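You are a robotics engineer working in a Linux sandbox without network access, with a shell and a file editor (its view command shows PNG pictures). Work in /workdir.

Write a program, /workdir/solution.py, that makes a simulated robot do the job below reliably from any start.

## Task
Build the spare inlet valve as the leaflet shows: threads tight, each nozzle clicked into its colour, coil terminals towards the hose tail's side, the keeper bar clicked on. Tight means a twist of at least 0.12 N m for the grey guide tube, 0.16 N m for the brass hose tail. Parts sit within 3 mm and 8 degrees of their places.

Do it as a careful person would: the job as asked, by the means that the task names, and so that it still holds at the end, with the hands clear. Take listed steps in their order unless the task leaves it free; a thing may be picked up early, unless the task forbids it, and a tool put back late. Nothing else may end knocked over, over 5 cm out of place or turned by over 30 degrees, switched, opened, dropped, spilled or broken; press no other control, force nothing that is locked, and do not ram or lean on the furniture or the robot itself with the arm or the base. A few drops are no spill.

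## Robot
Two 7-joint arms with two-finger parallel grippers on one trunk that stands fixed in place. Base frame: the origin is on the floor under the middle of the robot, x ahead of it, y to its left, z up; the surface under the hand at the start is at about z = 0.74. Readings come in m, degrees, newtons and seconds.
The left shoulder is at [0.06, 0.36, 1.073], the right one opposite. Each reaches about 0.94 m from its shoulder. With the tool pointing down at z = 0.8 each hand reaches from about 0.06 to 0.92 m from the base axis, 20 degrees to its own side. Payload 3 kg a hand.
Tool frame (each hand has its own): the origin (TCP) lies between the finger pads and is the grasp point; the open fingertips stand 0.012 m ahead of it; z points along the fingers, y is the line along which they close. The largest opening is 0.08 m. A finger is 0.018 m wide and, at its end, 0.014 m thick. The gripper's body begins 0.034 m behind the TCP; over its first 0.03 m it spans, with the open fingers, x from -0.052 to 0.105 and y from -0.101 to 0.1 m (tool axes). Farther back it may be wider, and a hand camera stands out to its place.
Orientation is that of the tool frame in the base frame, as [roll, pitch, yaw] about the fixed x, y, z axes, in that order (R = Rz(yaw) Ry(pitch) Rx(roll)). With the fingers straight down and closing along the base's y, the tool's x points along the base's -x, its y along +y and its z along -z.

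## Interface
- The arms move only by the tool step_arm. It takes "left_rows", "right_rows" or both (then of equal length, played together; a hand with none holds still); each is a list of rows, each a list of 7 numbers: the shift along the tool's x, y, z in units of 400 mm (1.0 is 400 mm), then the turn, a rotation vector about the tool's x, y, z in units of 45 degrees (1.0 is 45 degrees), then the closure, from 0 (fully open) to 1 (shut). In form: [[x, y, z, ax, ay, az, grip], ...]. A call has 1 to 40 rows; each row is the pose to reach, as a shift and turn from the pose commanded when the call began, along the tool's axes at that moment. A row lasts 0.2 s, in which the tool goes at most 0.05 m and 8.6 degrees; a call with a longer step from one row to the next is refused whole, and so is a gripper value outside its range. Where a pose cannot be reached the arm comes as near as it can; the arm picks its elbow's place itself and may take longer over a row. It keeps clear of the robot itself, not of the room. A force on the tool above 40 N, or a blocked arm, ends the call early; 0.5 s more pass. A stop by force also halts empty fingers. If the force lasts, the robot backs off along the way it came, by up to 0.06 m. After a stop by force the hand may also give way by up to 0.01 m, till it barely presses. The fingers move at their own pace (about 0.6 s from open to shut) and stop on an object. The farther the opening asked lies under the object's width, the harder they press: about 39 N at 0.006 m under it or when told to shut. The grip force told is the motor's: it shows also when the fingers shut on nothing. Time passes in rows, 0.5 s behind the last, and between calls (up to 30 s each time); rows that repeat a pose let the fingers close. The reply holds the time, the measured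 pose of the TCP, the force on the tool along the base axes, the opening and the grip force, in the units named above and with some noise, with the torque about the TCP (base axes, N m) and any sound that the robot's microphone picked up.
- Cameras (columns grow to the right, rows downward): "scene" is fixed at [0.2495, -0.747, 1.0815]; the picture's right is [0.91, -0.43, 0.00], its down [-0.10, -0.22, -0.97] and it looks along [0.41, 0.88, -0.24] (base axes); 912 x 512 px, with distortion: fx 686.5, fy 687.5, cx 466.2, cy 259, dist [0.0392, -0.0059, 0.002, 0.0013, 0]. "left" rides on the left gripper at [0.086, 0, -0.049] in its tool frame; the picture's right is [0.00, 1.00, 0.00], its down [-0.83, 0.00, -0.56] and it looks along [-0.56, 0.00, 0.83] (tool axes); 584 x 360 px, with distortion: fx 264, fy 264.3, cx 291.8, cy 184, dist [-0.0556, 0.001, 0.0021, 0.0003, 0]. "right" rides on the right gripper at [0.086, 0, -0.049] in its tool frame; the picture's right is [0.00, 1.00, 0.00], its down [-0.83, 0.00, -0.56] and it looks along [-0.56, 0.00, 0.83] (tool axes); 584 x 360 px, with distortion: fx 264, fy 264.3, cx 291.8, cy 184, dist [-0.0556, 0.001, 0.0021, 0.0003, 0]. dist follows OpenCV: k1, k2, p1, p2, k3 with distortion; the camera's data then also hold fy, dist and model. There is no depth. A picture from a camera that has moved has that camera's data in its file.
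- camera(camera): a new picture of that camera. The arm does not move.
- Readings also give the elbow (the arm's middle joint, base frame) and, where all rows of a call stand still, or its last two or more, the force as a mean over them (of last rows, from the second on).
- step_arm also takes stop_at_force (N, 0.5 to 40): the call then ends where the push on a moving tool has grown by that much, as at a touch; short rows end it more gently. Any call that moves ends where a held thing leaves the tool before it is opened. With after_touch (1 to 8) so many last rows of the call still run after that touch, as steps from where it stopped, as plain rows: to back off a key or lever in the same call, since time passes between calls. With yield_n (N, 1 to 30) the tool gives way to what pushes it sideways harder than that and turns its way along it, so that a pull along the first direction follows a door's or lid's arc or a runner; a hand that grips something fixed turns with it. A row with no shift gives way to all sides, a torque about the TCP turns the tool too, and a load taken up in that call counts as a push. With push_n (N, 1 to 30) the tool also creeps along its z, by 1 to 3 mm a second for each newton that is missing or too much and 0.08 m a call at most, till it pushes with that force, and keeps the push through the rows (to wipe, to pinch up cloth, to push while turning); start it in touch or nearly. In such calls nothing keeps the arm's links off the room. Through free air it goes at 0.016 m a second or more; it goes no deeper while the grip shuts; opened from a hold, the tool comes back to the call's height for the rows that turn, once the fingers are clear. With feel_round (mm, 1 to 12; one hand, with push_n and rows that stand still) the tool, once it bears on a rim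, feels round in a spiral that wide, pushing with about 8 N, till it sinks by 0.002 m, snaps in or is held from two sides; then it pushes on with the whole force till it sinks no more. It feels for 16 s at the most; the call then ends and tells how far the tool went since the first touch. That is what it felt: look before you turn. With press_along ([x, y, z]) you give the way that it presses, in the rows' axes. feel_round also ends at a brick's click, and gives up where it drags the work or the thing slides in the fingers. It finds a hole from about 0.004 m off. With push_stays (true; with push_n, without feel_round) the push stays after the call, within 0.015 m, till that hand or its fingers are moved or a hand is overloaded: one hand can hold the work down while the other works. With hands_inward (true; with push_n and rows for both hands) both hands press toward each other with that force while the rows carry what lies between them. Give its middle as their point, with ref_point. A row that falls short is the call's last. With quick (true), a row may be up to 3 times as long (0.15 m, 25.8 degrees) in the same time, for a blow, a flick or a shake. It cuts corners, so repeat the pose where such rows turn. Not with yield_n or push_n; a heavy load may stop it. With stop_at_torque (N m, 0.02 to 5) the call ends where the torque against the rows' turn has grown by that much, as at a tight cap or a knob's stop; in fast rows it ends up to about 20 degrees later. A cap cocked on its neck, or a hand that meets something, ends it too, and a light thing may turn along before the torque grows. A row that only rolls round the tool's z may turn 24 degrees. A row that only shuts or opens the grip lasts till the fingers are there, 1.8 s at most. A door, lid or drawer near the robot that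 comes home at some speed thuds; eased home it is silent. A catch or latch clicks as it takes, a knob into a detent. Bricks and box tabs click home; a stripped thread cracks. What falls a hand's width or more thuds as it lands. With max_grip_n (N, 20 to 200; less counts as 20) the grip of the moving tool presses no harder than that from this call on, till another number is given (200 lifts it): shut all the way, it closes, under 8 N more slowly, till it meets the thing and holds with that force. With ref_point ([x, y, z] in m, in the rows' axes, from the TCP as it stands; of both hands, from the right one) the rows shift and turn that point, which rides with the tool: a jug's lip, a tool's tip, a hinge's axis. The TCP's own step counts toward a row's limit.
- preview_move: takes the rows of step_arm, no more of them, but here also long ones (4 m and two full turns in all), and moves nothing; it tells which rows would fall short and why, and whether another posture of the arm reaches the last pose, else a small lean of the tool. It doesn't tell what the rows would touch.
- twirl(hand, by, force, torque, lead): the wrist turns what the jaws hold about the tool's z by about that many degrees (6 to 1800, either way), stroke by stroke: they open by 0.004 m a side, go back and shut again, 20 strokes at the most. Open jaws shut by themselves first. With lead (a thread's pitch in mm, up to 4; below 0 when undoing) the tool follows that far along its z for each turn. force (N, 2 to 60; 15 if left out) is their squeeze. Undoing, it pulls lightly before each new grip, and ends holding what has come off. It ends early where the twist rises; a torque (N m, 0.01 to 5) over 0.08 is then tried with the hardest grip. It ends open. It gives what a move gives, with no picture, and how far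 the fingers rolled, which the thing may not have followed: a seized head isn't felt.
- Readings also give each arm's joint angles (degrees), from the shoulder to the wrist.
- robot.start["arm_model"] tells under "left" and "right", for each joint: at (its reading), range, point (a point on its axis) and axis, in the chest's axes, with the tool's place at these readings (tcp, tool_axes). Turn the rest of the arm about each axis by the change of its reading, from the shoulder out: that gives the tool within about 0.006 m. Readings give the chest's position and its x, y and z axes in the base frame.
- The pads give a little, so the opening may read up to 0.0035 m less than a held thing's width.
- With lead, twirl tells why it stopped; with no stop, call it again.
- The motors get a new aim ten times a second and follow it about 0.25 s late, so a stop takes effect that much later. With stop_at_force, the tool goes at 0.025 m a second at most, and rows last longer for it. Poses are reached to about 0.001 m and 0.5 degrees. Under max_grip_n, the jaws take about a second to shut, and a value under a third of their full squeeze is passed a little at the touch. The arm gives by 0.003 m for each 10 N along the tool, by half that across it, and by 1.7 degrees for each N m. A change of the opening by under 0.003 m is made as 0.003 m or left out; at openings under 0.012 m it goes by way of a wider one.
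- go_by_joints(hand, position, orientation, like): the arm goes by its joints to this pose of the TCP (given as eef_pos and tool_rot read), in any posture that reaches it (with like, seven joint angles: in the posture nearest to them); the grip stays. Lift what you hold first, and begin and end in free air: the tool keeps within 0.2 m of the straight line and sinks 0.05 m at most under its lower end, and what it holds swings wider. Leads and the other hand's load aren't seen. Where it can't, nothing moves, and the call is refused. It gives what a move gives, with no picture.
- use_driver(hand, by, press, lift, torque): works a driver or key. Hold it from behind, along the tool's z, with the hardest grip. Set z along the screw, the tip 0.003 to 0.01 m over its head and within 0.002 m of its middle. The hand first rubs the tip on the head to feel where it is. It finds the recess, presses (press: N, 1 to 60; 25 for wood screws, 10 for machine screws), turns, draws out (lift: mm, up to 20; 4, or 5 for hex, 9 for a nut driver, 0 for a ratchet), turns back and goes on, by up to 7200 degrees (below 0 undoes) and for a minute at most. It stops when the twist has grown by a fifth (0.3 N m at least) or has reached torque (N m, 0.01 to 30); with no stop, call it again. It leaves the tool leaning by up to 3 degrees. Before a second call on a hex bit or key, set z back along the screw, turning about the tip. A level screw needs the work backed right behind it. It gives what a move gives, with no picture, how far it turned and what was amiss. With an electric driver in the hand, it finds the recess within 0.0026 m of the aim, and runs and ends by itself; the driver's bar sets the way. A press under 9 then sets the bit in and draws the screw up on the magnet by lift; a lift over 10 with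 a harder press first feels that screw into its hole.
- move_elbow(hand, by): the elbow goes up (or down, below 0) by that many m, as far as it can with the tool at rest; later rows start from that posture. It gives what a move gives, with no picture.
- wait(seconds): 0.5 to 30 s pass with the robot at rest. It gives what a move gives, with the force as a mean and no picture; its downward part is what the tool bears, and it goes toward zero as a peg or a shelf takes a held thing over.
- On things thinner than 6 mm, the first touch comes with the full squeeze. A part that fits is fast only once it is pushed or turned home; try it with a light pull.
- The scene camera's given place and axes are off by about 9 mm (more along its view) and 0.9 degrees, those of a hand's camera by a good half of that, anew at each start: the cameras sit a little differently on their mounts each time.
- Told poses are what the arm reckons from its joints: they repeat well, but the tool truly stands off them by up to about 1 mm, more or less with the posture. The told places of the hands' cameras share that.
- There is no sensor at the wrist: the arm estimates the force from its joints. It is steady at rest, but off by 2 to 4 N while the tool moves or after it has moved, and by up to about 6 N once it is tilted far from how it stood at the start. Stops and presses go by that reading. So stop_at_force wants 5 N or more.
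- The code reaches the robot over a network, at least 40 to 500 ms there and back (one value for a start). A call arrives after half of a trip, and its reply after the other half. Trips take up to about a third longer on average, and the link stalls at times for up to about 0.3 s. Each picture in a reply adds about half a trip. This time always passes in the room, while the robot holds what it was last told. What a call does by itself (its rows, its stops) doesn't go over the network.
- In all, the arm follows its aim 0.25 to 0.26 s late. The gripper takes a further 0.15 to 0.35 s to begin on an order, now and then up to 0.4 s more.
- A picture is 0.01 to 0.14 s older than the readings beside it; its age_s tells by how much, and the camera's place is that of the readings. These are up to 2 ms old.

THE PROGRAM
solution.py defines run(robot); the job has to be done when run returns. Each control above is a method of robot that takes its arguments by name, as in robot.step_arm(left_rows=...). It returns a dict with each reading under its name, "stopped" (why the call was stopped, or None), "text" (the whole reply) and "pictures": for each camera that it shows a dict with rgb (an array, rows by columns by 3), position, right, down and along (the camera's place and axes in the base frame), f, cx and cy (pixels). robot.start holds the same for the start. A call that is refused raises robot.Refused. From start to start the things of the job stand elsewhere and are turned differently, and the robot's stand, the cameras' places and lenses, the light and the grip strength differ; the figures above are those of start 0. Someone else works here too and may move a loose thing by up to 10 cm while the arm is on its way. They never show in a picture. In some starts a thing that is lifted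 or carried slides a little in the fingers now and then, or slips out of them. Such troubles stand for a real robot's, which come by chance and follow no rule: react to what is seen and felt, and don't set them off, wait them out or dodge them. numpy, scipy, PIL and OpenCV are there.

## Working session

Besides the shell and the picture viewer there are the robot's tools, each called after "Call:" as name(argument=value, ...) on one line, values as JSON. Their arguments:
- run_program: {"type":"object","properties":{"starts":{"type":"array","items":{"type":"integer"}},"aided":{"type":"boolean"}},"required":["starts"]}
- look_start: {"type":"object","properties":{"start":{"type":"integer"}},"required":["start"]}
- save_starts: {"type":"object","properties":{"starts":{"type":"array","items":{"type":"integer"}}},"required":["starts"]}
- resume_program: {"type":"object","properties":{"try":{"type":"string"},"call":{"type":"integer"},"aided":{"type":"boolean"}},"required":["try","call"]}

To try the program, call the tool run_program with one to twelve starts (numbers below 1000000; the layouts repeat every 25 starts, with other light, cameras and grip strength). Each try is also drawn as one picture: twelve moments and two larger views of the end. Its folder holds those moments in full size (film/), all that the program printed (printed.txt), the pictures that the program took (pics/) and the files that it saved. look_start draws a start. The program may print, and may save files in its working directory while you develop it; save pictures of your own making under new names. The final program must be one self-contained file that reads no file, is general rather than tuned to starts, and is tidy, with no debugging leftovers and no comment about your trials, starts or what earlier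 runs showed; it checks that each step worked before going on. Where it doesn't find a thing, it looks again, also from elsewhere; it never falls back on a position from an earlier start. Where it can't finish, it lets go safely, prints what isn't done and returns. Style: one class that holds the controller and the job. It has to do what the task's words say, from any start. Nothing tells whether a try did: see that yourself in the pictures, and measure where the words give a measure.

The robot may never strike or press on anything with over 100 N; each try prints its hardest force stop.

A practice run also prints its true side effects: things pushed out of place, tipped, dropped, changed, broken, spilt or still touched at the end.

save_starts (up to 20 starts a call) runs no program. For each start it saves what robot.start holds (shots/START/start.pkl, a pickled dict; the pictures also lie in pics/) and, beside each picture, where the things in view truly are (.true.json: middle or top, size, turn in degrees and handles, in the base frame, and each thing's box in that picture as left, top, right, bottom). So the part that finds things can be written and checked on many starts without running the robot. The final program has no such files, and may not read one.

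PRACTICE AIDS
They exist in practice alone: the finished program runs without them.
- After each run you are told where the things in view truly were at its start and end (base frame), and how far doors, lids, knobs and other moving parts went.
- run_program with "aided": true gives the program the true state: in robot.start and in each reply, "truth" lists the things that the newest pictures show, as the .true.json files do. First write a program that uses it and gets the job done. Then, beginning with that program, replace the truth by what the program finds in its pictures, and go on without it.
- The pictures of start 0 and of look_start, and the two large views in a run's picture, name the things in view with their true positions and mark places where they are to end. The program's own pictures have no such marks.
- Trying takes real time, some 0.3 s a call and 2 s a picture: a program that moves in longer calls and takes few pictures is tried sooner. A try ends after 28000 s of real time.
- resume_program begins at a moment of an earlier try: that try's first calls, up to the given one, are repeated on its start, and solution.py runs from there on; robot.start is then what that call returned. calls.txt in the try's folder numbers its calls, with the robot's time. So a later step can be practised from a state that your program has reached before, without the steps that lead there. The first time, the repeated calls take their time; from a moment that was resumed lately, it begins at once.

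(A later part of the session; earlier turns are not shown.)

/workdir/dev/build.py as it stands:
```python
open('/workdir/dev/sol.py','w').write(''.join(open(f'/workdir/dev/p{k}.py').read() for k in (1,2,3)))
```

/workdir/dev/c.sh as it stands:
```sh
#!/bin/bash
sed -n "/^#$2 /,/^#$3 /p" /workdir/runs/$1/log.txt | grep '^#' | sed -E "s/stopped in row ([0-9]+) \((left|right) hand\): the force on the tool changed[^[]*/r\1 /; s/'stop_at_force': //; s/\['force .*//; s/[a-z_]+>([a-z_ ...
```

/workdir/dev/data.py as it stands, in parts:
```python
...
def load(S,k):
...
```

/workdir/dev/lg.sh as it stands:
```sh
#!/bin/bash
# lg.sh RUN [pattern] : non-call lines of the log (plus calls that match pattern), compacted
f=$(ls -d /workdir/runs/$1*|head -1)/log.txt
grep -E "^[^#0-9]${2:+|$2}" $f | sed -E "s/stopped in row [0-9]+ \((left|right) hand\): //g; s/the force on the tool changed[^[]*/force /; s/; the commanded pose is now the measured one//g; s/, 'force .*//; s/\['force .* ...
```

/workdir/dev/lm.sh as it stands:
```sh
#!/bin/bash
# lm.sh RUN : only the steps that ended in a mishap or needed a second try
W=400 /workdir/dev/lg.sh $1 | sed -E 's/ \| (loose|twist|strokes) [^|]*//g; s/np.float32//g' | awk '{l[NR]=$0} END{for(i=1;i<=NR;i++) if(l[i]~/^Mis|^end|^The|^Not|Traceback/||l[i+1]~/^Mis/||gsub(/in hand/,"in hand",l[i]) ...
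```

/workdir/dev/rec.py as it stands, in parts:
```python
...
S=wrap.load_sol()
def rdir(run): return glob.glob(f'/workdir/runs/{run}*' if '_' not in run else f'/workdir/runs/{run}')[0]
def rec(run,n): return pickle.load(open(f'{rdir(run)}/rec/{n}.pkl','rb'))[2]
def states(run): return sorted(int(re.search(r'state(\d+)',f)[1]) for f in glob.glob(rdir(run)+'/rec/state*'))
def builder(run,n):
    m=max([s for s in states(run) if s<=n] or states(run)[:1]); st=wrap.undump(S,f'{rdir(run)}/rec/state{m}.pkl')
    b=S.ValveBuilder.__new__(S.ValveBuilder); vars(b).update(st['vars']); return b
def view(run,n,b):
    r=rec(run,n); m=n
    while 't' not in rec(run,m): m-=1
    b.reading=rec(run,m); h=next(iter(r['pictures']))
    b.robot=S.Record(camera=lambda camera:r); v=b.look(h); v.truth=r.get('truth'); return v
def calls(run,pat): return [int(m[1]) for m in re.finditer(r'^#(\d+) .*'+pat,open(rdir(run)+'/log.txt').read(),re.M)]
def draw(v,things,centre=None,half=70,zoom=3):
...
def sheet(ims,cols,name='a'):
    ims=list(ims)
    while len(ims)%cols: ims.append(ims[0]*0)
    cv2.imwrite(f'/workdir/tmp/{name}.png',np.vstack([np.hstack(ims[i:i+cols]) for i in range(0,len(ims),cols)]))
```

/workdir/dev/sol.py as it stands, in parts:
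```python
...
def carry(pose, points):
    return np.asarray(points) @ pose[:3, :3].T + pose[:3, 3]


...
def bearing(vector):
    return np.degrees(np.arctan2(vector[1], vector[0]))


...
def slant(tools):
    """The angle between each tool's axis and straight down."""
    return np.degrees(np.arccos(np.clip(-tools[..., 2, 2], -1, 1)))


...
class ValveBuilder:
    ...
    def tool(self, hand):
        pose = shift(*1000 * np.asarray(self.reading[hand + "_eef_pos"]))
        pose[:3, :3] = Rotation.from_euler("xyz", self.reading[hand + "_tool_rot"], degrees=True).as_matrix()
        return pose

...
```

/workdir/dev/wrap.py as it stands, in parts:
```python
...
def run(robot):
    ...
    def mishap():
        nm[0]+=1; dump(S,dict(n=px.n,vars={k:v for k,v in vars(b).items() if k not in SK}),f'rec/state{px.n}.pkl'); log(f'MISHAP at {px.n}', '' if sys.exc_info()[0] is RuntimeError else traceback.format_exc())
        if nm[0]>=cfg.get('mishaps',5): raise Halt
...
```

```bash
cd /workdir && sed -i 's/ | \(Traceback\|  File\).*//' /dev/null; dev/c.sh 016_start10 46 60 170; echo; dev/c.sh 016_start5 60 92 150; cd dev; python rv.py 016_start5 1.0 0 3 $(grep -E "^#(6[0-9]|7[0-9]|8[0-9]|9[0-3]) .*cam" ../runs/016_start5/log.txt | sed 's/^#\([0-9]*\).*/\1/' | tail -6) 2>&1 | tail -3; cat rv.py
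```

```text
#46 inspect>look cam left
#47 t120 travel>follow L[26] 449.6,409.9,815.8 F1,-2,-1 Tz-0.06 w39.0/0
#48 inspect>look cam left
#49 t122 move>follow L[2] 453.9,410.4,804.3 F1,-1,-2 Tz-0.13 w25.0/0
#50 t124 reach_for>feel L[7] 466.0,410.9,779.1 F-2,-0,0 Tz-0.03 w25.0/0 {8}
#51 t125 close_on>grip L[1] 465.9,410.9,779.4 F-1,-0,1 Tz-0.02 w15.4/35
#52 t130 travel>follow L[40] 618.9,294.8,823.0 F-2,-1,-1 Tz-0.17 w15.4/35 ['left hand out of reach, approached as far as the arm can: row 22 (row 22: joint 5, 6 at its en
#53 t133 travel>follow L[21] 575.2,278.1,789.0 F-0,1,1 Tz-0.25 w15.5/35 STOP stopped in row 11 (left hand): the force on the tool passed its limit at 65 N (the readings a
#54 t134 clear_hands>feel L[40] 575.3,277.8,789.1 F-0,1,-0 Tz-0.29 w15.4/35 {6} STOP r3 
#55 t136 let_go>grip L[1] 575.4,277.8,789.1 F-0,0,-0 Tz-0.28 w23.5/0
#56 t138 clear_hands>feel L[8] 565.8,277.0,822.4 F-0,-0,-1 Tz-0.19 w23.4/0 {20}
#57 t140 travel>follow L[20] 561.9,335.1,860.4 F1,-1,-1 Tz-0.20 w23.4/0 ['left hand out of reach, approached as far as the arm can: row 7 (row 7: joint 5, 6, 7 at its end
#58 t141 travel>follow L[19] 561.3,336.6,861.1 F0,-2,-2 Tz-0.10 w23.4/0 ['left hand out of reach, approached as far as the arm can: row 1 (row 1: joint 5, 6, 7 at its end
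#59 t143 clear_hands>feel L[8] 555.9,336.9,880.4 F-0,1,-2 Tz-0.26 w23.4/0 {20} ['left hand out of reach, approached as far as the arm can: row 6 (row 6: joint 5, 6, 7 at 
#60 t144 travel>follow L[15] 555.7,339.2,882.1 F-1,-1,-1 Tz-0.11 w23.4/0 ['left hand out of reach, approached as far as the arm can: row 3 (row 3: joint 5, 6, 7 at its en

#60 t157 move>follow L[2] 662.4,335.7,802.1 F1,-3,-0 Tz0.00 w25.3/0
#61 t159 reach_for>feel L[8] 668.0,341.0,775.7 F3,-1,3 Tz0.04 w25.3/0 {8}
#62 t160 close_on>grip L[1] 668.0,341.1,775.4 F2,-1,2 Tz0.05 w16.3/35
#63 t169 travel>follow L[40] 812.5,20.6,846.3 F1,-1,-0 Tz0.06 w16.3/35
#64 t170 travel>follow L[3] 810.1,10.2,846.0 F1,-0,-3 Tz0.01 w16.3/34
#65 look_at_held>look cam left
#66 t172 move>follow L[2] 811.1,10.0,841.7 F2,-1,0 Tz-0.01 w16.3/35
#67 t176 lower>feel L[22] 810.8,10.1,815.0 F-0,-2,2 Tz0.25 w16.3/35 {6} STOP r15 
#68 t186 lower>feel_round L[3] 813.5,9.6,815.3 F0,-1,-0 Tz-0.13 w16.3/35 {'push_n': 8, 'feel_round': 4} STOP stopped in row 3 (left hand): it sank and
#69 t187 lower>feel L[9] 813.5,9.6,815.3 F0,-1,-1 Tz-0.14 w16.3/35 {6} STOP r2 
#70 t189 move>follow L[7] 814.1,10.1,841.7 F1,-1,-3 Tz-0.22 w16.3/35
#71 look_at_held>look cam left
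#72 t190 move>follow L[2] 812.2,9.1,843.9 F0,-2,-3 Tz-0.12 w16.3/35
#73 t194 lower>feel L[22] 811.9,8.8,824.2 F4,-1,-2 Tz0.03 w16.3/35 {6} STOP r13 
#74 t197 lower>feel_round L[3] 816.0,10.2,816.1 F1,-1,1 Tz0.00 w16.3/35 {'push_n': 8, 'feel_round': 4} STOP stopped in row 3 (left hand): it sank and 
#75 t199 lower>feel L[8] 816.2,10.2,816.0 F1,-1,0 Tz-0.01 w16.3/35 {6} STOP r4 
#76 t201 move>follow L[7] 815.8,10.6,843.9 F2,-0,-2 Tz-0.17 w16.3/35
#77 look_at_held>look cam left
#78 t202 move>follow L[2] 812.0,9.3,843.4 F0,1,-2 Tz-0.02 w16.3/35
#79 t206 lower>feel L[22] 812.1,9.2,819.5 F1,-4,-0 Tz0.01 w16.3/35 {6} STOP r15 
#80 t217 lower>feel_round L[3] 813.9,9.2,817.4 F2,0,-3 Tz-0.18 w16.3/35 {'push_n': 8, 'feel_round': 4} STOP stopped in row 3 (left hand): it sank and 
#81 t219 lower>feel L[9] 814.1,9.1,817.4 F2,0,-3 Tz-0.24 w16.3/34 {6} STOP r4 
#82 t221 move>follow L[7] 813.1,9.2,844.0 F3,-0,-4 Tz-0.24 w16.3/35
#83 t227 travel>follow L[27] 624.8,-151.6,796.0 F2,-0,0 Tz-0.03 w16.3/35
#84 t229 set_down>feel L[9] 624.7,-151.5,786.7 F-0,-0,1 Tz0.06 w16.3/35 {6} STOP r8 
#85 t231 let_go>grip L[1] 624.7,-151.5,786.7 F-0,-0,1 Tz0.06 w24.5/0
#86 t233 clear_hands>feel L[8] 618.7,-145.9,821.0 F2,-1,-0 Tz-0.21 w24.5/0 {20}
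#87 t239 travel>follow L[27] 479.7,470.0,959.0 F4,0,1 Tz-0.11 w24.5/0
#88 t244 travel>follow L[21] 733.4,9.9,880.0 F2,2,0 Tz0.00 w80.1/0
#89 tour>look cam left
#90 t248 travel>follow L[15] 713.7,-9.2,880.1 F3,0,2 Tz-0.09 w80.1/0
#91 tour>look cam left
#92 t252 travel>follow L[12] 733.7,-9.2,880.2 F2,1,1 Tz0.00 w80.1/0
    if sys.argv[3]!='-': x0,y0,x1,y1=map(int,sys.argv[3].split(',')); im=im[y0:y1,x0:x1]
                         ^^^^^^^^^^^
ValueError: not enough values to unpack (expected 4, got 1)
"rv.py RUN scale crop(x0,y0,x1,y1|-) cols n1 n2 ... -> tmp/a.png"
import sys,pickle,glob,cv2,numpy as np
run=glob.glob(f'/workdir/runs/{sys.argv[1]}*')[0]; sc=float(sys.argv[2]); cols=int(sys.argv[4]); ims=[]
for n in sys.argv[5:]:
    r=pickle.load(open(f'{run}/rec/{n}.pkl','rb'))[2]; im=np.array(next(iter(r['pictures'].values()))['rgb'])[...,::-1]
    if sys.argv[3]!='-': x0,y0,x1,y1=map(int,sys.argv[3].split(',')); im=im[y0:y1,x0:x1]
    im=cv2.resize(np.ascontiguousarray(im),None,fx=sc,fy=sc,interpolation=cv2.INTER_CUBIC); cv2.putText(im,n,(3,14),0,.5,(0,255,255),1); ims.append(im)
while len(ims)%cols: ims.append(ims[0]*0)
cv2.imwrite('/workdir/tmp/a.png',np.vstack([np.hstack(ims[i:i+cols]) for i in range(0,len(ims),cols)]))sed: couldn't edit /dev/null: not a regular file
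```

```bash
cd /workdir/dev; python rv.py 016_start5 0.9 - 3 59 65 71 77 89 93; python - <<'E'
from rec import *
for n in (47,51,52,53,57,58):
    nm,kw,r=pickle.load(open(f'/workdir/runs/016_start10/rec/{n}.pkl','rb'))
    print(n,r['left_joint angles'],r['left_tool_rot'],r['left_elbow'],[l for l in r['text'].split('\n') if 'reach' in l][:1])
E
```

```text
47 [7.5, 13.9, -7.8, 144.4, 148.8, 2.3, 32.5] [-179.8, -23.8, 0.7] [0.2149, 0.351, 1.3601] []
51 [9.6, 21.4, -10.7, 140.8, 151.5, 7.6, 29.3] [-179.8, -24.8, -0.3] [0.2498, 0.343, 1.3381] []
52 [1.1, 41.5, 10.2, 94.0, 164.4, -32.6, 100.3] [166.9, -2.1, 80.2] [0.33, 0.3398, 1.2561] ['left hand out of reach, approached as far as the arm can: row 22 (row 22: joint 5, 6 at its end (1 is at the shoulder); short by 0.011 m and 3.0 degrees)']
53 [7.3, 38.0, 6.8, 106.4, 160.3, -22.3, 103.7] [165.6, -4.0, 74.7] [0.3162, 0.3172, 1.2709] []
57 [-7.6, 30.2, 14.9, 108.2, 164.6, -32.1, 117.7] [169.1, 2.3, 100.6] [0.2889, 0.369, 1.3062] ['left hand out of reach, approached as far as the arm can: row 7 (row 7: joint 5, 6, 7 at its end (1 is at the shoulder); short by 0.016 m and 7.0 degrees)']
58 [-7.9, 30.1, 15.0, 108.4, 164.7, -32.1, 117.4] [169.1, 2.3, 100.5] [0.2881, 0.3699, 1.307] ['left hand out of reach, approached as far as the arm can: row 1 (row 1: joint 5, 6, 7 at its end (1 is at the shoulder); short by 0.008 m and 4.0 degrees)']
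```

View /workdir/tmp/a.png

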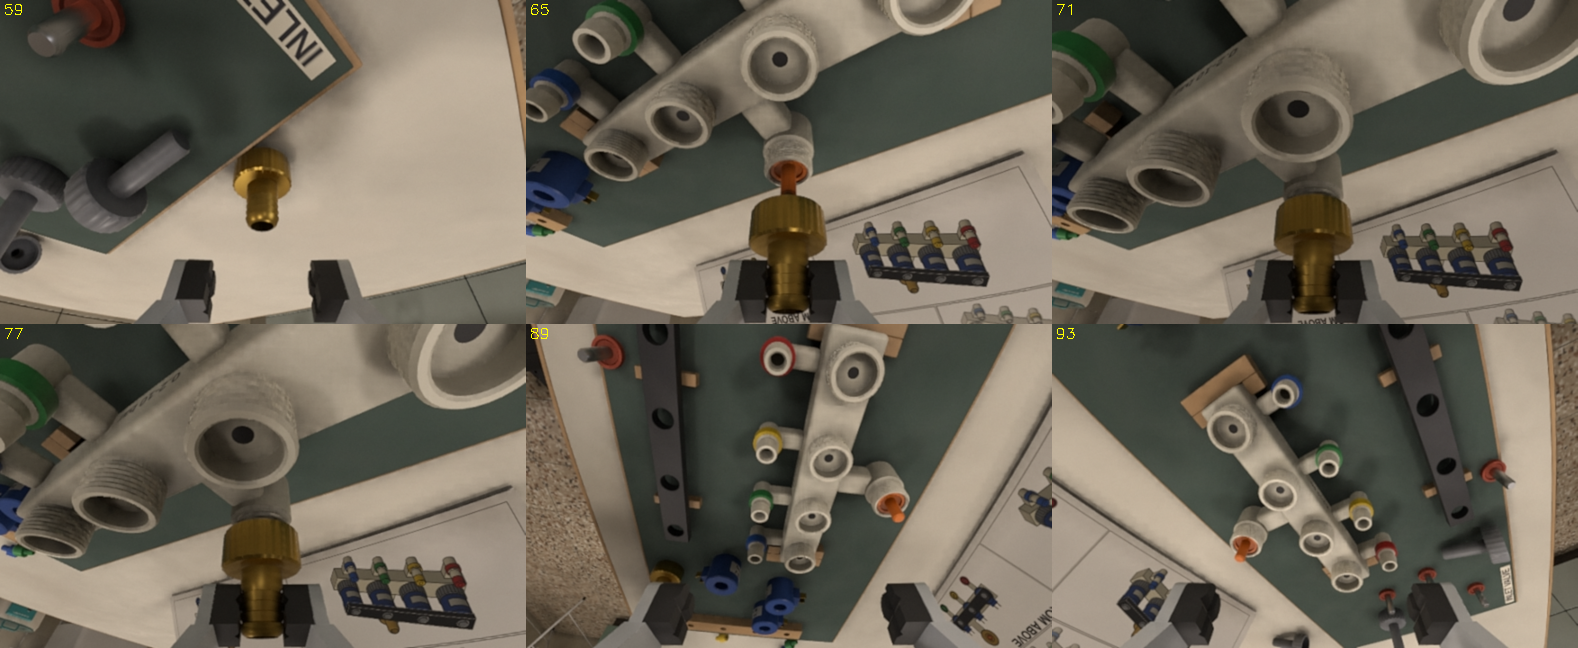

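```bash
cd /workdir
sed -i "s/, '' if sys.exc_info()\[0\] is RuntimeError else traceback.format_exc())/, '' if sys.exc_info()[0] is RuntimeError else traceback.format_exc().replace('\\\\n',' ')[-300:])/" dev/wrap.py; for s in 8 9 11; do echo "== $s"; C=420 dev/lm.sh 016_start$s; done; grep -h "feel_round" runs/01[56]*/log.txt | grep -o "hand): .*" | sed -E 's/[-0-9.]+/N/g' | cut -c1-230 | sort | uniq -c
```

```text
== 8
= plunger state115 | inspect 0.9 0.4 [0.4 0.3 -0.0 0 0 -149.4] [] | route plunger [516.7 227.6 750.9] 0.0 0.4 left seat | in hand [0.1 -0.0 -4.5 -0.0 -0.5 0] 0.9 0.27 | foot 3.92 | foot 3.02 | in hand [0.2 -0.1 0.0 -0.0 0.7 0] 0.9 0.31 | foot 3.46 | foot 3.25 | in hand [-0.0 0.0 2.4 0.0 -0.3 0] 0.9 0.4 | foot 0.55
= guide tube state326
Mishap: the guide tube is not where it was. | MISHAP at 332 
= guide tube state474
Mishap: no guide tube was found. | MISHAP at 474 
= guide tube state548
Mishap: no guide tube was found. | MISHAP at 548 
= guide tube state621
Mishap: no guide tube was found. | MISHAP at 621 
= guide tube state694
Mishap: no guide tube was found. | MISHAP at 694 
= guide tube state767
Mishap: no guide tube was found. | MISHAP at 767 
= guide tube state839
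Mishap: no guide tube was found. | MISHAP at 839 
end 839 1977.2 2268.6
== 9
= red nozzle state466 | inspect 0.9 0.4 [0.3 -0.4 -0.0 0.1 -0.1 -1.5] [] | route red nozzle [607.5 -358.8 758.1] 90.4 4.1 right handover seat | handover [609.1 -250.0 806.2] [1.1 0.8 -2.2 -0.0 9.8 0.3] 0.9 0.41 | in hand [-0.0 0.0 -0.4 0.0 -1.1 0] 0.9 0.35 | foot 1.19 | click False 4.8 | in hand [-0.2 0.0 0.0 0.0 -0.7 0] 0.9 0.33 | foot 0.1 | click False 3.71 | in hand [-0.2 0.0 -0.1 0.0 -1.6 0] 0.9 0.31 | foot -1.04
review body [-0.4 -0.4 0.3] 0.39 | blue [0.5 -0.3 -0.5 -0.6 -2.6 0] 0.8 0.4 [] | yell [0.2 0.0 -0.1 -0.0 1 0] 0.9 0.6 [] | red [0.2 0.6 -0.7 -0.5 0.6 0] 0.1 0.3 [] | gree [0.3 -0.0 1.0 -0.2 -1.9 0] 0.9 0.5 []
Mishap: a red nozzle is not in its seat. | MISHAP at 683 
= red nozzle state704
Mishap: the red nozzle cannot be reached. | MISHAP at 704 
= red nozzle state724
Mishap: the red nozzle cannot be reached. | MISHAP at 724 
= red nozzle state744
Mishap: the red nozzle cannot be reached. | MISHAP at 744 
= red nozzle state765
Mishap: the red nozzle cannot be reached. | MISHAP at 765 
= red nozzle state786
Mishap: the red nozzle cannot be reached. | MISHAP at 786 
= red nozzle state806
Mishap: the red nozzle cannot be reached. | MISHAP at 806 
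end 806 1826.4 2742.4
== 11
= strainer state36 | inspect 0.9 0.4 [0.0 0.1 0.0 0 0 149.9] [] | route strainer [709.6 240.2 750.8] 0.0 6.4 left seat | in hand [-0.1 -0.0 -4.9 0.0 -1.5 0] 0.9 0.42 | foot 16.01 | foot 3.61 | in hand [-0.2 -0.0 0.6 0.0 1.2 0] 0.9 0.44 | foot 3.22 | foot 2.92 | in hand [-0.1 0.0 2.7 0.0 -0.2 0] 0.9 0.51 | foot 2.21 | foot 1.92
= guide tube state410
Mishap: the guide tube is not where it was. | MISHAP at 415 
= coil state735 | inspect 0.9 0.4 [0.7 -0.0 0.1 0 0 -2.0] [(0.37832966), (0.40755355)] | route coil [861.1 -163.7 750.9] 0.0 7.3 right seat
Mishap: the coil slipped in the right hand. | MISHAP at 743 
The valve is built.
end 812 1903.5 2745.01
     18 hand): it sank and bears again, or is held from two sides; the commanded pose is now the measured one ['the left tool went since the first touch: [N, N, N]']
      1 hand): it sank and bears again, or is held from two sides; the commanded pose is now the measured one ['the right tool went since the first touch: [N, N, N]', 'heard: snap']
     11 hand): it sank and bears again, or is held from two sides; the commanded pose is now the measured one ['the right tool went since the first touch: [N, N, N]']
```

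```bash
cd /workdir/dev && cat > tt.py <<'E'
"tt.py RUN namepart x y : track of a thing in the truth"
from rec import *
run,name=sys.argv[1:3]; last=None
for n in range(1,2000):
    f=f'{rdir(run)}/rec/{n}.pkl'
    if not os.path.exists(f): continue
    nm,kw,r=pickle.load(open(f,'rb'))
    if nm!='camera': continue
    T=[(np.round(np.array(t['centre'])*1000).astype(int).tolist(),round(t.get('tilt',0))) for t in r.get('truth') or [] if name in t['name']]
    seen=getattr(S,'seen',[]); S.seen=seen
    new=[t for t in T if not any(np.abs(np.subtract(t[0],s[0])).max()<=3 for s in seen)]
    if new: print(n,new); seen+=new
E
python tt.py 016_start8 "guide tube" | cut -c1-200; cd ..; dev/c.sh 016_start8 322 334 130; sed -n '/^=== advance red nozzle state466/,/^=== advance.*state5/p' runs/016_start9/log.txt | grep -E "^#(49|5)" | sed -E 's/stopped in row.*//; s/[a-z_]+>([a-z_]+>[a-z_]+)/\1/' | cut -c1-110 | awk 'NR<8 || !/click/ || NR%3==0' | head -50
```

```text
2 [([500, 360, 764], 105), ([598, 345, 779], 0), ([628, 408, 758], 90), ([756, 442, 753], 105)]
40 [([469, 699, 13], 105)]
206 [([658, 188, 846], 0)]
258 [([658, 188, 803], 0)]
267 [([717, 179, 834], 42)]
278 [([658, 134, 846], 1)]
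330 [([658, 136, 803], 0)]
416 [([617, 241, 822], 41)]
426 [([657, 83, 845], 1)]
480 [([658, 83, 803], 0)]
#322 t723 twist>grip R[1] 657.9,135.6,824.3 F-2,1,-0 Tz-0.01 w20.7/0
#323 t725 twist>roll R[6] 657.6,135.9,824.3 F-3,2,1 Tz0.33 w12.9/36
#324 t727 twist>grip R[1] 657.9,135.6,824.3 F-2,1,0 Tz-0.03 w21.1/0
#325 t729 twist>roll R[6] 658.2,135.4,824.2 F-1,0,-0 Tz0.21 w12.9/36
#326 t730 twist>grip R[1] 658.3,135.4,824.2 F-1,0,-0 Tz0.00 w21.1/0
#327 t736 travel>follow R[24] 477.4,-469.5,960.9 F-1,1,-1 Tz-0.02 w21.1/0
#328 t737 travel>follow R[1] 480.7,-470.3,959.6 F-2,1,-1 Tz0.05 w21.1/0
#329 t740 travel>follow L[9] 498.2,346.1,830.0 F-1,0,1 Tz0.09 w58.9/0
#330 inspect>look cam left
#331 t744 travel>follow L[16] 498.6,349.6,810.6 F-0,-1,1 Tz0.05 w58.9/0
#332 inspect>look cam left
#333 t747 clear_hands>feel L[8] 498.4,358.4,844.4 F-1,1,-0 Tz0.06 w58.9/0 {20}
#334 t751 travel>follow L[16] 479.9,470.0,960.8 F-2,1,1 Tz-0.07 w58.9/0
#490 t1123 lower>click L[1] 668.6,38.2,805.4 F-0,-0,3 Tz-0.02 w12.5/35
#491 t1124 lower>click L[1] 668.6,38.2,805.4 F-1,0,7 Tz-0.03 w12.5/36
#492 t1124 lower>click L[1] 668.7,38.1,805.4 F-2,1,9 Tz-0.02 w12.5/35
#493 t1125 lower>click L[1] 669.3,38.1,805.0 F-2,1,12 Tz-0.01 w12.5/35
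#494 t1126 lower>click L[1] 669.5,38.0,804.8 F-1,1,13 Tz-0.02 w12.5/35
#495 t1127 lower>click L[1] 669.5,38.0,804.8 F0,0,14 Tz-0.01 w12.5/35
#496 t1128 lower>click L[1] 669.7,37.9,804.6 F2,-0,17 Tz-0.02 w12.5/35
#498 t1130 lower>click L[1] 669.6,37.7,804.7 F4,-0,21 Tz0.01 w12.5/35
#501 t1133 lower>click L[1] 669.9,37.9,803.9 F7,-3,26 Tz-0.03 w12.5/35
#504 t1135 lower>click L[1] 669.5,37.7,803.5 F9,-3,31 Tz-0.04 w12.8/35
#506 t1139 move>follow L[4] 670.0,38.1,817.6 F0,0,-2 Tz-0.24 w12.8/34
#507 look_at_held>look cam left
#508 t1140 move>follow L[2] 668.4,38.4,818.2 F1,1,-0 Tz-0.18 w12.8/35
#509 t1143 lower>feel L[13] 668.7,37.9,804.4 F1,2,0 Tz0.10 w12.8/35 {'stop_at_force': 6} STOP 
#510 t1144 lower>click L[1] 668.7,37.9,804.3 F0,2,3 Tz0.10 w12.8/35
#513 t1147 lower>click L[1] 668.7,37.9,804.3 F-1,2,11 Tz0.06 w12.8/35
#516 t1150 lower>click L[1] 670.1,37.6,803.7 F-1,1,17 Tz0.05 w12.8/34
#519 t1152 lower>click L[1] 670.2,37.6,803.4 F7,1,22 Tz0.02 w12.8/35
#522 t1155 lower>click L[1] 670.0,37.6,803.4 F9,0,28 Tz0.04 w12.8/35
#525 t1159 move>follow L[5] 669.2,38.4,817.0 F0,0,-2 Tz-0.14 w12.8/36
#526 look_at_held>look cam left
#527 t1161 move>follow L[2] 668.7,38.4,817.2 F0,-1,-2 Tz-0.18 w12.8/35
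#528 t1164 lower>feel L[13] 669.5,38.1,803.1 F1,0,0 Tz-0.03 w12.8/35 {'stop_at_force': 6} STOP 
#531 t1166 lower>click L[1] 669.4,38.1,803.2 F1,1,7 Tz-0.04 w12.8/35
#534 t1169 lower>click L[1] 670.1,37.9,802.6 F-2,0,15 Tz-0.05 w12.8/35
#537 t1172 lower>click L[1] 670.5,37.7,802.2 F3,-1,20 Tz-0.06 w12.8/35
#540 t1174 lower>click L[1] 670.9,37.5,801.6 F8,-2,24 Tz-0.07 w12.8/35
#543 t1177 lower>click L[1] 671.2,37.4,801.2 F14,-4,28 Tz-0.07 w12.8/35
#545 t1181 let_go>grip L[1] 671.4,37.5,801.4 F0,-0,-0 Tz-0.11 w20.9/0
```

```bash
cd /workdir/dev && python - <<'E'
from rec import *
run='016_start8'
for n in range(1,60):
    nm,kw,r=pickle.load(open(f'{rdir(run)}/rec/{n}.pkl','rb'))
    if nm=='camera':
        T=[(np.round(np.array(t['centre'])*1000).astype(int).tolist(),round(t.get('tilt',0)),round(t.get('yaw',0))) for t in r.get('truth') or [] if 'tube' in t['name'] and t['centre'][0]<.56]
        if T: print(n,kw['camera'],T)
    elif [l for l in r['text'].split('\n') if 'heard' in l]: print(n,r['t'],[l for l in r['text'].split('\n') if 'heard' in l])
E
cd ..; dev/c.sh 016_start8 10 40 120 | grep -v cam; grep -v "^#" runs/016_start8/log.txt | head -12 | cut -c1-150
```

```text
2 left [([500, 360, 764], 105, 89)]
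3 right [([500, 360, 764], 105, 89)]
5 left [([500, 360, 764], 105, 89)]
6 right [([500, 360, 764], 105, 89)]
8 left [([500, 360, 764], 105, 89)]
9 right [([500, 360, 764], 105, 89)]
11 left [([500, 360, 764], 105, 89)]
12 right [([500, 360, 764], 105, 89)]
15 right [([500, 360, 764], 105, 89)]
17 right [([500, 360, 764], 105, 89)]
19 right [([500, 360, 764], 105, 89)]
22 left [([500, 360, 764], 105, 89)]
24 left [([500, 360, 764], 105, 89)]
26 left [([500, 360, 764], 105, 89)]
28 left [([500, 360, 764], 105, 89)]
30 left [([500, 360, 764], 105, 89)]
35 left [([500, 360, 764], 105, 89)]
37 95.2 ['heard: thud']
38 96.7 ['heard: thud']
40 left [([469, 699, 13], 105, 22)]
42 left [([469, 699, 13], 105, 22)]
44 left [([469, 699, 13], 105, 22)]
46 left [([469, 699, 13], 105, 22)]
48 left [([469, 699, 13], 105, 22)]
53 left [([469, 699, 13], 105, 22)]
#10 t12 survey>sweep L[9] 660.7,129.6,949.8 F-1,-1,-0 Tz0.04 w80.0/0 R[9] 660.2,-129.9,950.8 F0,-1,-1 Tz0.09 w80.0/0
#13 t17 travel>follow L[17] 479.9,470.2,960.5 F1,1,-0 Tz0.13 w80.0/0
#14 t20 travel>follow R[11] 631.6,108.9,880.3 F-1,1,0 Tz-0.03 w80.0/0
#16 t24 travel>follow R[14] 612.1,129.1,880.7 F-1,0,-0 Tz0.06 w80.0/0
#18 t27 travel>follow R[12] 632.9,129.0,879.9 F-1,1,-0 Tz0.02 w80.0/0
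#20 t33 travel>follow R[23] 480.0,-469.6,959.4 F-2,1,-0 Tz0.12 w80.0/0
#21 t37 travel>follow L[15] 632.2,108.9,879.9 F1,0,0 Tz0.01 w80.0/0
#23 t41 travel>follow L[15] 612.5,89.3,879.7 F-0,0,0 Tz0.07 w80.0/0
#25 t44 travel>follow L[12] 631.8,88.4,879.8 F0,0,0 Tz0.05 w80.0/0
#27 t75 travel>follow L[18] 643.9,295.3,826.3 F-0,2,0 Tz0.20 w31.6/0
#29 t79 travel>follow L[15] 644.4,296.0,820.7 F-2,-0,-1 Tz-0.07 w31.6/0
#31 t81 move>follow L[2] 644.3,295.9,808.9 F0,1,1 Tz0.14 w17.5/0
#32 t83 reach_for>feel L[7] 644.5,296.0,781.3 F-0,1,1 Tz0.09 w17.5/0 {8}
#33 t85 close_on>grip L[1] 644.5,296.0,781.3 F-0,1,1 Tz0.10 w6.6/36
#34 t90 travel>follow L[23] 710.1,109.7,826.4 F-1,-0,0 Tz0.00 w6.6/36
#36 t92 move>follow L[2] 710.1,109.8,826.5 F-1,-0,0 Tz0.01 w6.6/36
#37 t95 lower>feel L[15] 710.1,110.0,803.2 F-0,0,2 Tz0.12 w6.6/36 {6} STOP r15 ['heard: thud']
#38 t97 let_go>grip L[1] 709.8,109.8,803.1 F-1,0,-0 Tz0.11 w14.8/0 ['heard: thud']
#39 t100 travel>follow L[13] 632.6,109.7,879.5 F0,1,-2 Tz-0.07 w80.0/0
1.48
1.49
leaflet 45.3
body right [657.8  110.24 751.18] 0.53
body left [657.55 109.65 750.78] 0.55
[0.88 0.93 0.86 0.84] [0. 0. 0. 0.]
64 6.51 [599. 350. 767.] ('guide tube', '0.90 0.51')
64 5.38 [544. 160. 763.] ('keeper bar', '0.81 0.47')
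64 5.31 [629. 418. 765.] ('guide tube', '0.85 0.45')
64 5.1 [497. 344. 765.] ('guide tube', '0.84 0.51')
64 3.27 [769. 438. 765.] ('guide tube', '0.73 0.40')
64 0.32 [ 464. -168.  787.] None
```

```bash
cd /workdir/dev && python - <<'E'
from rec import *
run='016_start8'
for n in (2,11,22,26,28,30,35,40):
    nm,kw,r=pickle.load(open(f'{rdir(run)}/rec/{n}.pkl','rb'))
    print(n,[(t['centre'],t.get('tilt'),t.get('yaw')) for t in r.get('truth') or [] if 'tube' in t['name'] and t['centre'][0]<.56])
print(rec(run,35)['truth'][0].keys())
for n in (34,36,37): print(rec(run,n)['t'],rec(run,n)['left_elbow'],rec(run,n)['right_eef_pos'],rec(run,n)['left_tool_rot'])
# first time each thing moved without being handled, all runs
for run in [os.path.basename(d) for d in sorted(glob.glob('/workdir/runs/01[56]*'))]:
    log=open(rdir(run)+'/log.txt').read()
    print(run,re.findall(r'Mishap: (the [a-z ]+ (?:is not where|slipped))',log), re.findall(r'#(\d+) t(\d+).*thud',log))
E
python tt.py 016_start11 "guide tube" | head -4 | cut -c1-200; python tt.py 016_start11 "coil" | cut -c1-200; cd ..; dev/c.sh 016_start11 738 748 130
```

```text
2 [([0.5, 0.36, 0.764], 105, 89.0)]
11 [([0.5, 0.36, 0.764], 105, 89.0)]
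22 [([0.5, 0.36, 0.764], 105, 89.0)]
26 [([0.5, 0.36, 0.764], 105, 89.0)]
28 [([0.5, 0.36, 0.764], 105, 89.0)]
30 [([0.5, 0.36, 0.764], 105, 89.0)]
35 [([0.5, 0.36, 0.764], 105, 89.0)]
40 [([0.469, 0.699, 0.013], 105, 22.0)]
dict_keys(['name', 'centre', 'size', 'yaw', 'tilt', 'foot_top_z'])
90.0 [0.3251, 0.2759, 1.2441] [0.48, -0.4697, 0.9595] [179.9, -0.1, 165.3]
91.5 [0.3251, 0.2759, 1.2441] [0.48, -0.4696, 0.9595] [179.9, -0.1, 165.3]
95.2 [0.3318, 0.273, 1.2321] [0.48, -0.4696, 0.9595] [179.9, -0.1, 165.3]
015_start0 [] []
015_start1 [] []
015_start2 [] []
015_start3 [] []
015_start4 [] []
015_start6 [] [('489', '1110')]
016_start10 [] []
016_start11 ['the guide tube is not where', 'the coil slipped'] []
016_start5 [] []
016_start7 [] []
016_start8 ['the guide tube is not where'] [('37', '95'), ('38', '97')]
016_start9 [] []
2 [([625, 193, 764], 105), ([726, 324, 758], 119), ([758, 245, 779], 0), ([874, 288, 758], 90)]
217 [([758, 89, 846], 0)]
270 [([758, 88, 803], 0)]
279 [([698, 3, 831], 53)]
2 [([659, -183, 766], 0), ([599, -47, 766], 0), ([760, -155, 766], 0), ([867, -162, 766], 0)]
708 [([765, 88, 858], 0)]
713 [([765, 89, 805], 0)]
720 [([764, 36, 857], 0)]
725 [([764, 36, 805], 0)]
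732 [([765, -17, 856], 1)]
737 [([765, -16, 805], 0)]
748 [([845, -146, 766], 0)]
774 [([764, -68, 856], 1)]
779 [([764, -67, 805], 0)]
#738 t1744 travel>follow R[12] 853.2,-172.3,819.9 F-2,3,3 Tz-0.32 w56.5/0
#739 inspect>look cam right
#740 t1748 move>follow R[2] 855.7,-170.0,807.9 F-2,2,2 Tz-0.19 w42.4/0
#741 t1750 reach_for>feel R[7] 860.5,-164.5,780.9 F-3,1,3 Tz-0.39 w42.4/0 {8}
#742 t1752 close_on>grip R[1] 860.5,-164.8,780.9 F-3,1,3 Tz-0.40 w32.7/32
#743 t1754 travel>follow R[18] 821.8,-128.5,814.5 F-2,1,3 Tz-0.15 w0.0/22 STOP stopped in row 8 (right hand): the held thing left 
#744 t1755 let_go>grip R[1] 821.8,-128.2,814.5 F-2,1,5 Tz-0.14 w7.9/0
#745 t1758 clear_hands>feel R[8] 815.2,-134.5,848.0 F-1,-0,1 Tz-0.30 w7.9/0 {20}
#746 t1762 travel>follow R[19] 479.5,-470.0,960.4 F-1,2,2 Tz-0.06 w7.9/0
#747 t1768 travel>follow L[21] 732.1,10.0,880.1 F-0,-1,-0 Tz-0.29 w79.6/0
#748 tour>look cam left
```

```bash
cd /workdir/dev; python rv.py 016_start8 0.9 - 3 2 26 28 30 35 40
```

```text
(no output)
```

View /workdir/tmp/a.png

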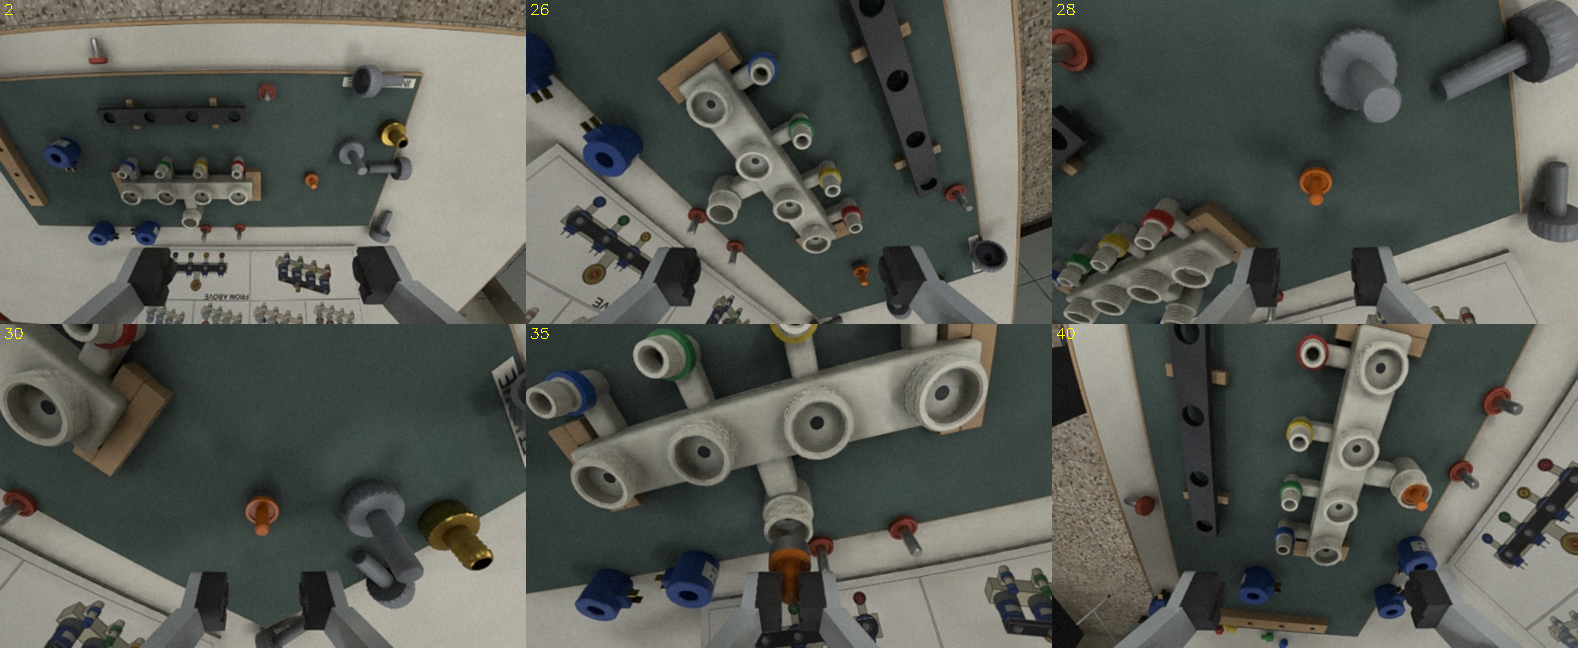

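```bash
cd /workdir/dev; grep -E "^#4(6[7-9]|[78][0-9]) " ../runs/016_start9/log.txt | sed -E 's/stopped in row.*//; s/[a-z_]+>([a-z_]+>[a-z_]+)/\1/' | cut -c1-110; python - <<'E'
from rec import *
run='016_start9'; b=builder(run,470); ims=[]
for n in calls(run,'cam')[:]:
    if 474<n<530:
        v=view(run,n,b); T=[t for t in v.truth if 'red' in t['name']]
        print(n,v.hand,T and (T[0]['centre'],T[0]['tilt'],T[0]['yaw']),v.tool[:3,3],S.bearing(v.tool[:3,1]).round(),S.slant(v.tool).round(1))
        ims.append(draw(v,[],S.carry(v.tool,[0,0,12 if 'held' in open(rdir(run)+'/log.txt').read().split(f'#{n} ')[1][:30] else 50]),50,3))
sheet(ims,5)
E
```

```text
#467 t1073 travel>follow R[15] 607.4,-346.4,821.0 F0,1,1 Tz0.02 w31.3/0
#468 inspect>look cam right
#469 t1078 travel>follow R[17] 607.2,-356.3,800.3 F-1,1,1 Tz0.00 w31.3/0
#470 inspect>look cam right
#471 t1080 move>follow R[2] 606.7,-358.5,787.7 F-1,-0,2 Tz0.13 w17.4/0
#472 t1082 reach_for>feel R[7] 606.9,-363.3,760.2 F-1,-1,2 Tz0.08 w17.4/0 {'stop_at_force': 8}
#473 t1084 close_on>grip R[1] 606.9,-363.3,760.3 F-1,-0,2 Tz0.05 w5.8/35
#474 t1088 travel>follow R[16] 609.1,-254.7,804.1 F-2,-2,-1 Tz-0.27 w5.8/35
#475 t1094 travel>follow L[25] 649.3,-174.3,894.3 F0,0,0 Tz-0.18 w33.6/0
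#476 t1096 move>follow L[3] 648.9,-203.5,860.2 F-2,0,1 Tz-0.01 w33.6/0
#477 hand_over>look cam left
#478 t1098 move>follow L[4] 569.3,-202.4,861.0 F1,-0,-0 Tz-0.14 w33.6/0
#479 hand_over>look cam left
#480 t1100 move>follow L[5] 609.5,-213.6,839.6 F-2,-0,0 Tz0.01 w23.5/0
#481 t1102 reach_for>feel L[8] 608.1,-235.4,821.0 F-2,1,2 Tz-0.02 w23.5/0 {'stop_at_force': 8}
#482 t1104 close_on>grip L[1] 608.4,-235.4,821.3 F-2,0,2 Tz-0.04 w12.5/35
#483 t1105 let_go>grip R[1] 609.0,-254.6,804.1 F-1,0,-2 Tz-0.27 w13.6/0
#484 t1107 move>follow R[5] 609.1,-300.3,857.2 F-3,0,-1 Tz-0.45 w13.6/0
#485 t1111 travel>follow R[16] 480.7,-470.5,959.9 F-0,0,0 Tz0.06 w13.6/0
#486 t1118 travel>follow L[31] 669.0,38.5,818.6 F1,-2,-1 Tz-0.11 w12.5/35
#487 look_at_held>look cam left
#488 t1119 move>follow L[2] 669.0,38.4,818.6 F1,-2,-1 Tz-0.11 w12.5/35
#489 t1122 lower>feel L[13] 668.6,38.2,805.4 F1,-1,1 Tz-0.02 w12.5/35 {'stop_at_force': 6} STOP 
477 left ([0.608, -0.244, 0.814], 39, -109.0) [ 648.9 -203.5  860.2] -0.0 40.1
479 left ([0.608, -0.243, 0.814], 39, -109.0) [ 569.3 -202.4  861. ] -0.0 40.1
487 left ([0.668, 0.039, 0.807], 12, -30.0) [669.   38.5 818.6] 75.0 0.0
507 left ([0.669, 0.038, 0.807], 21, -32.0) [670.   38.1 817.6] 75.0 1.3
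526 left ([0.668, 0.039, 0.808], 29, -32.0) [669.2  38.4 817. ] 75.0 0.7
```

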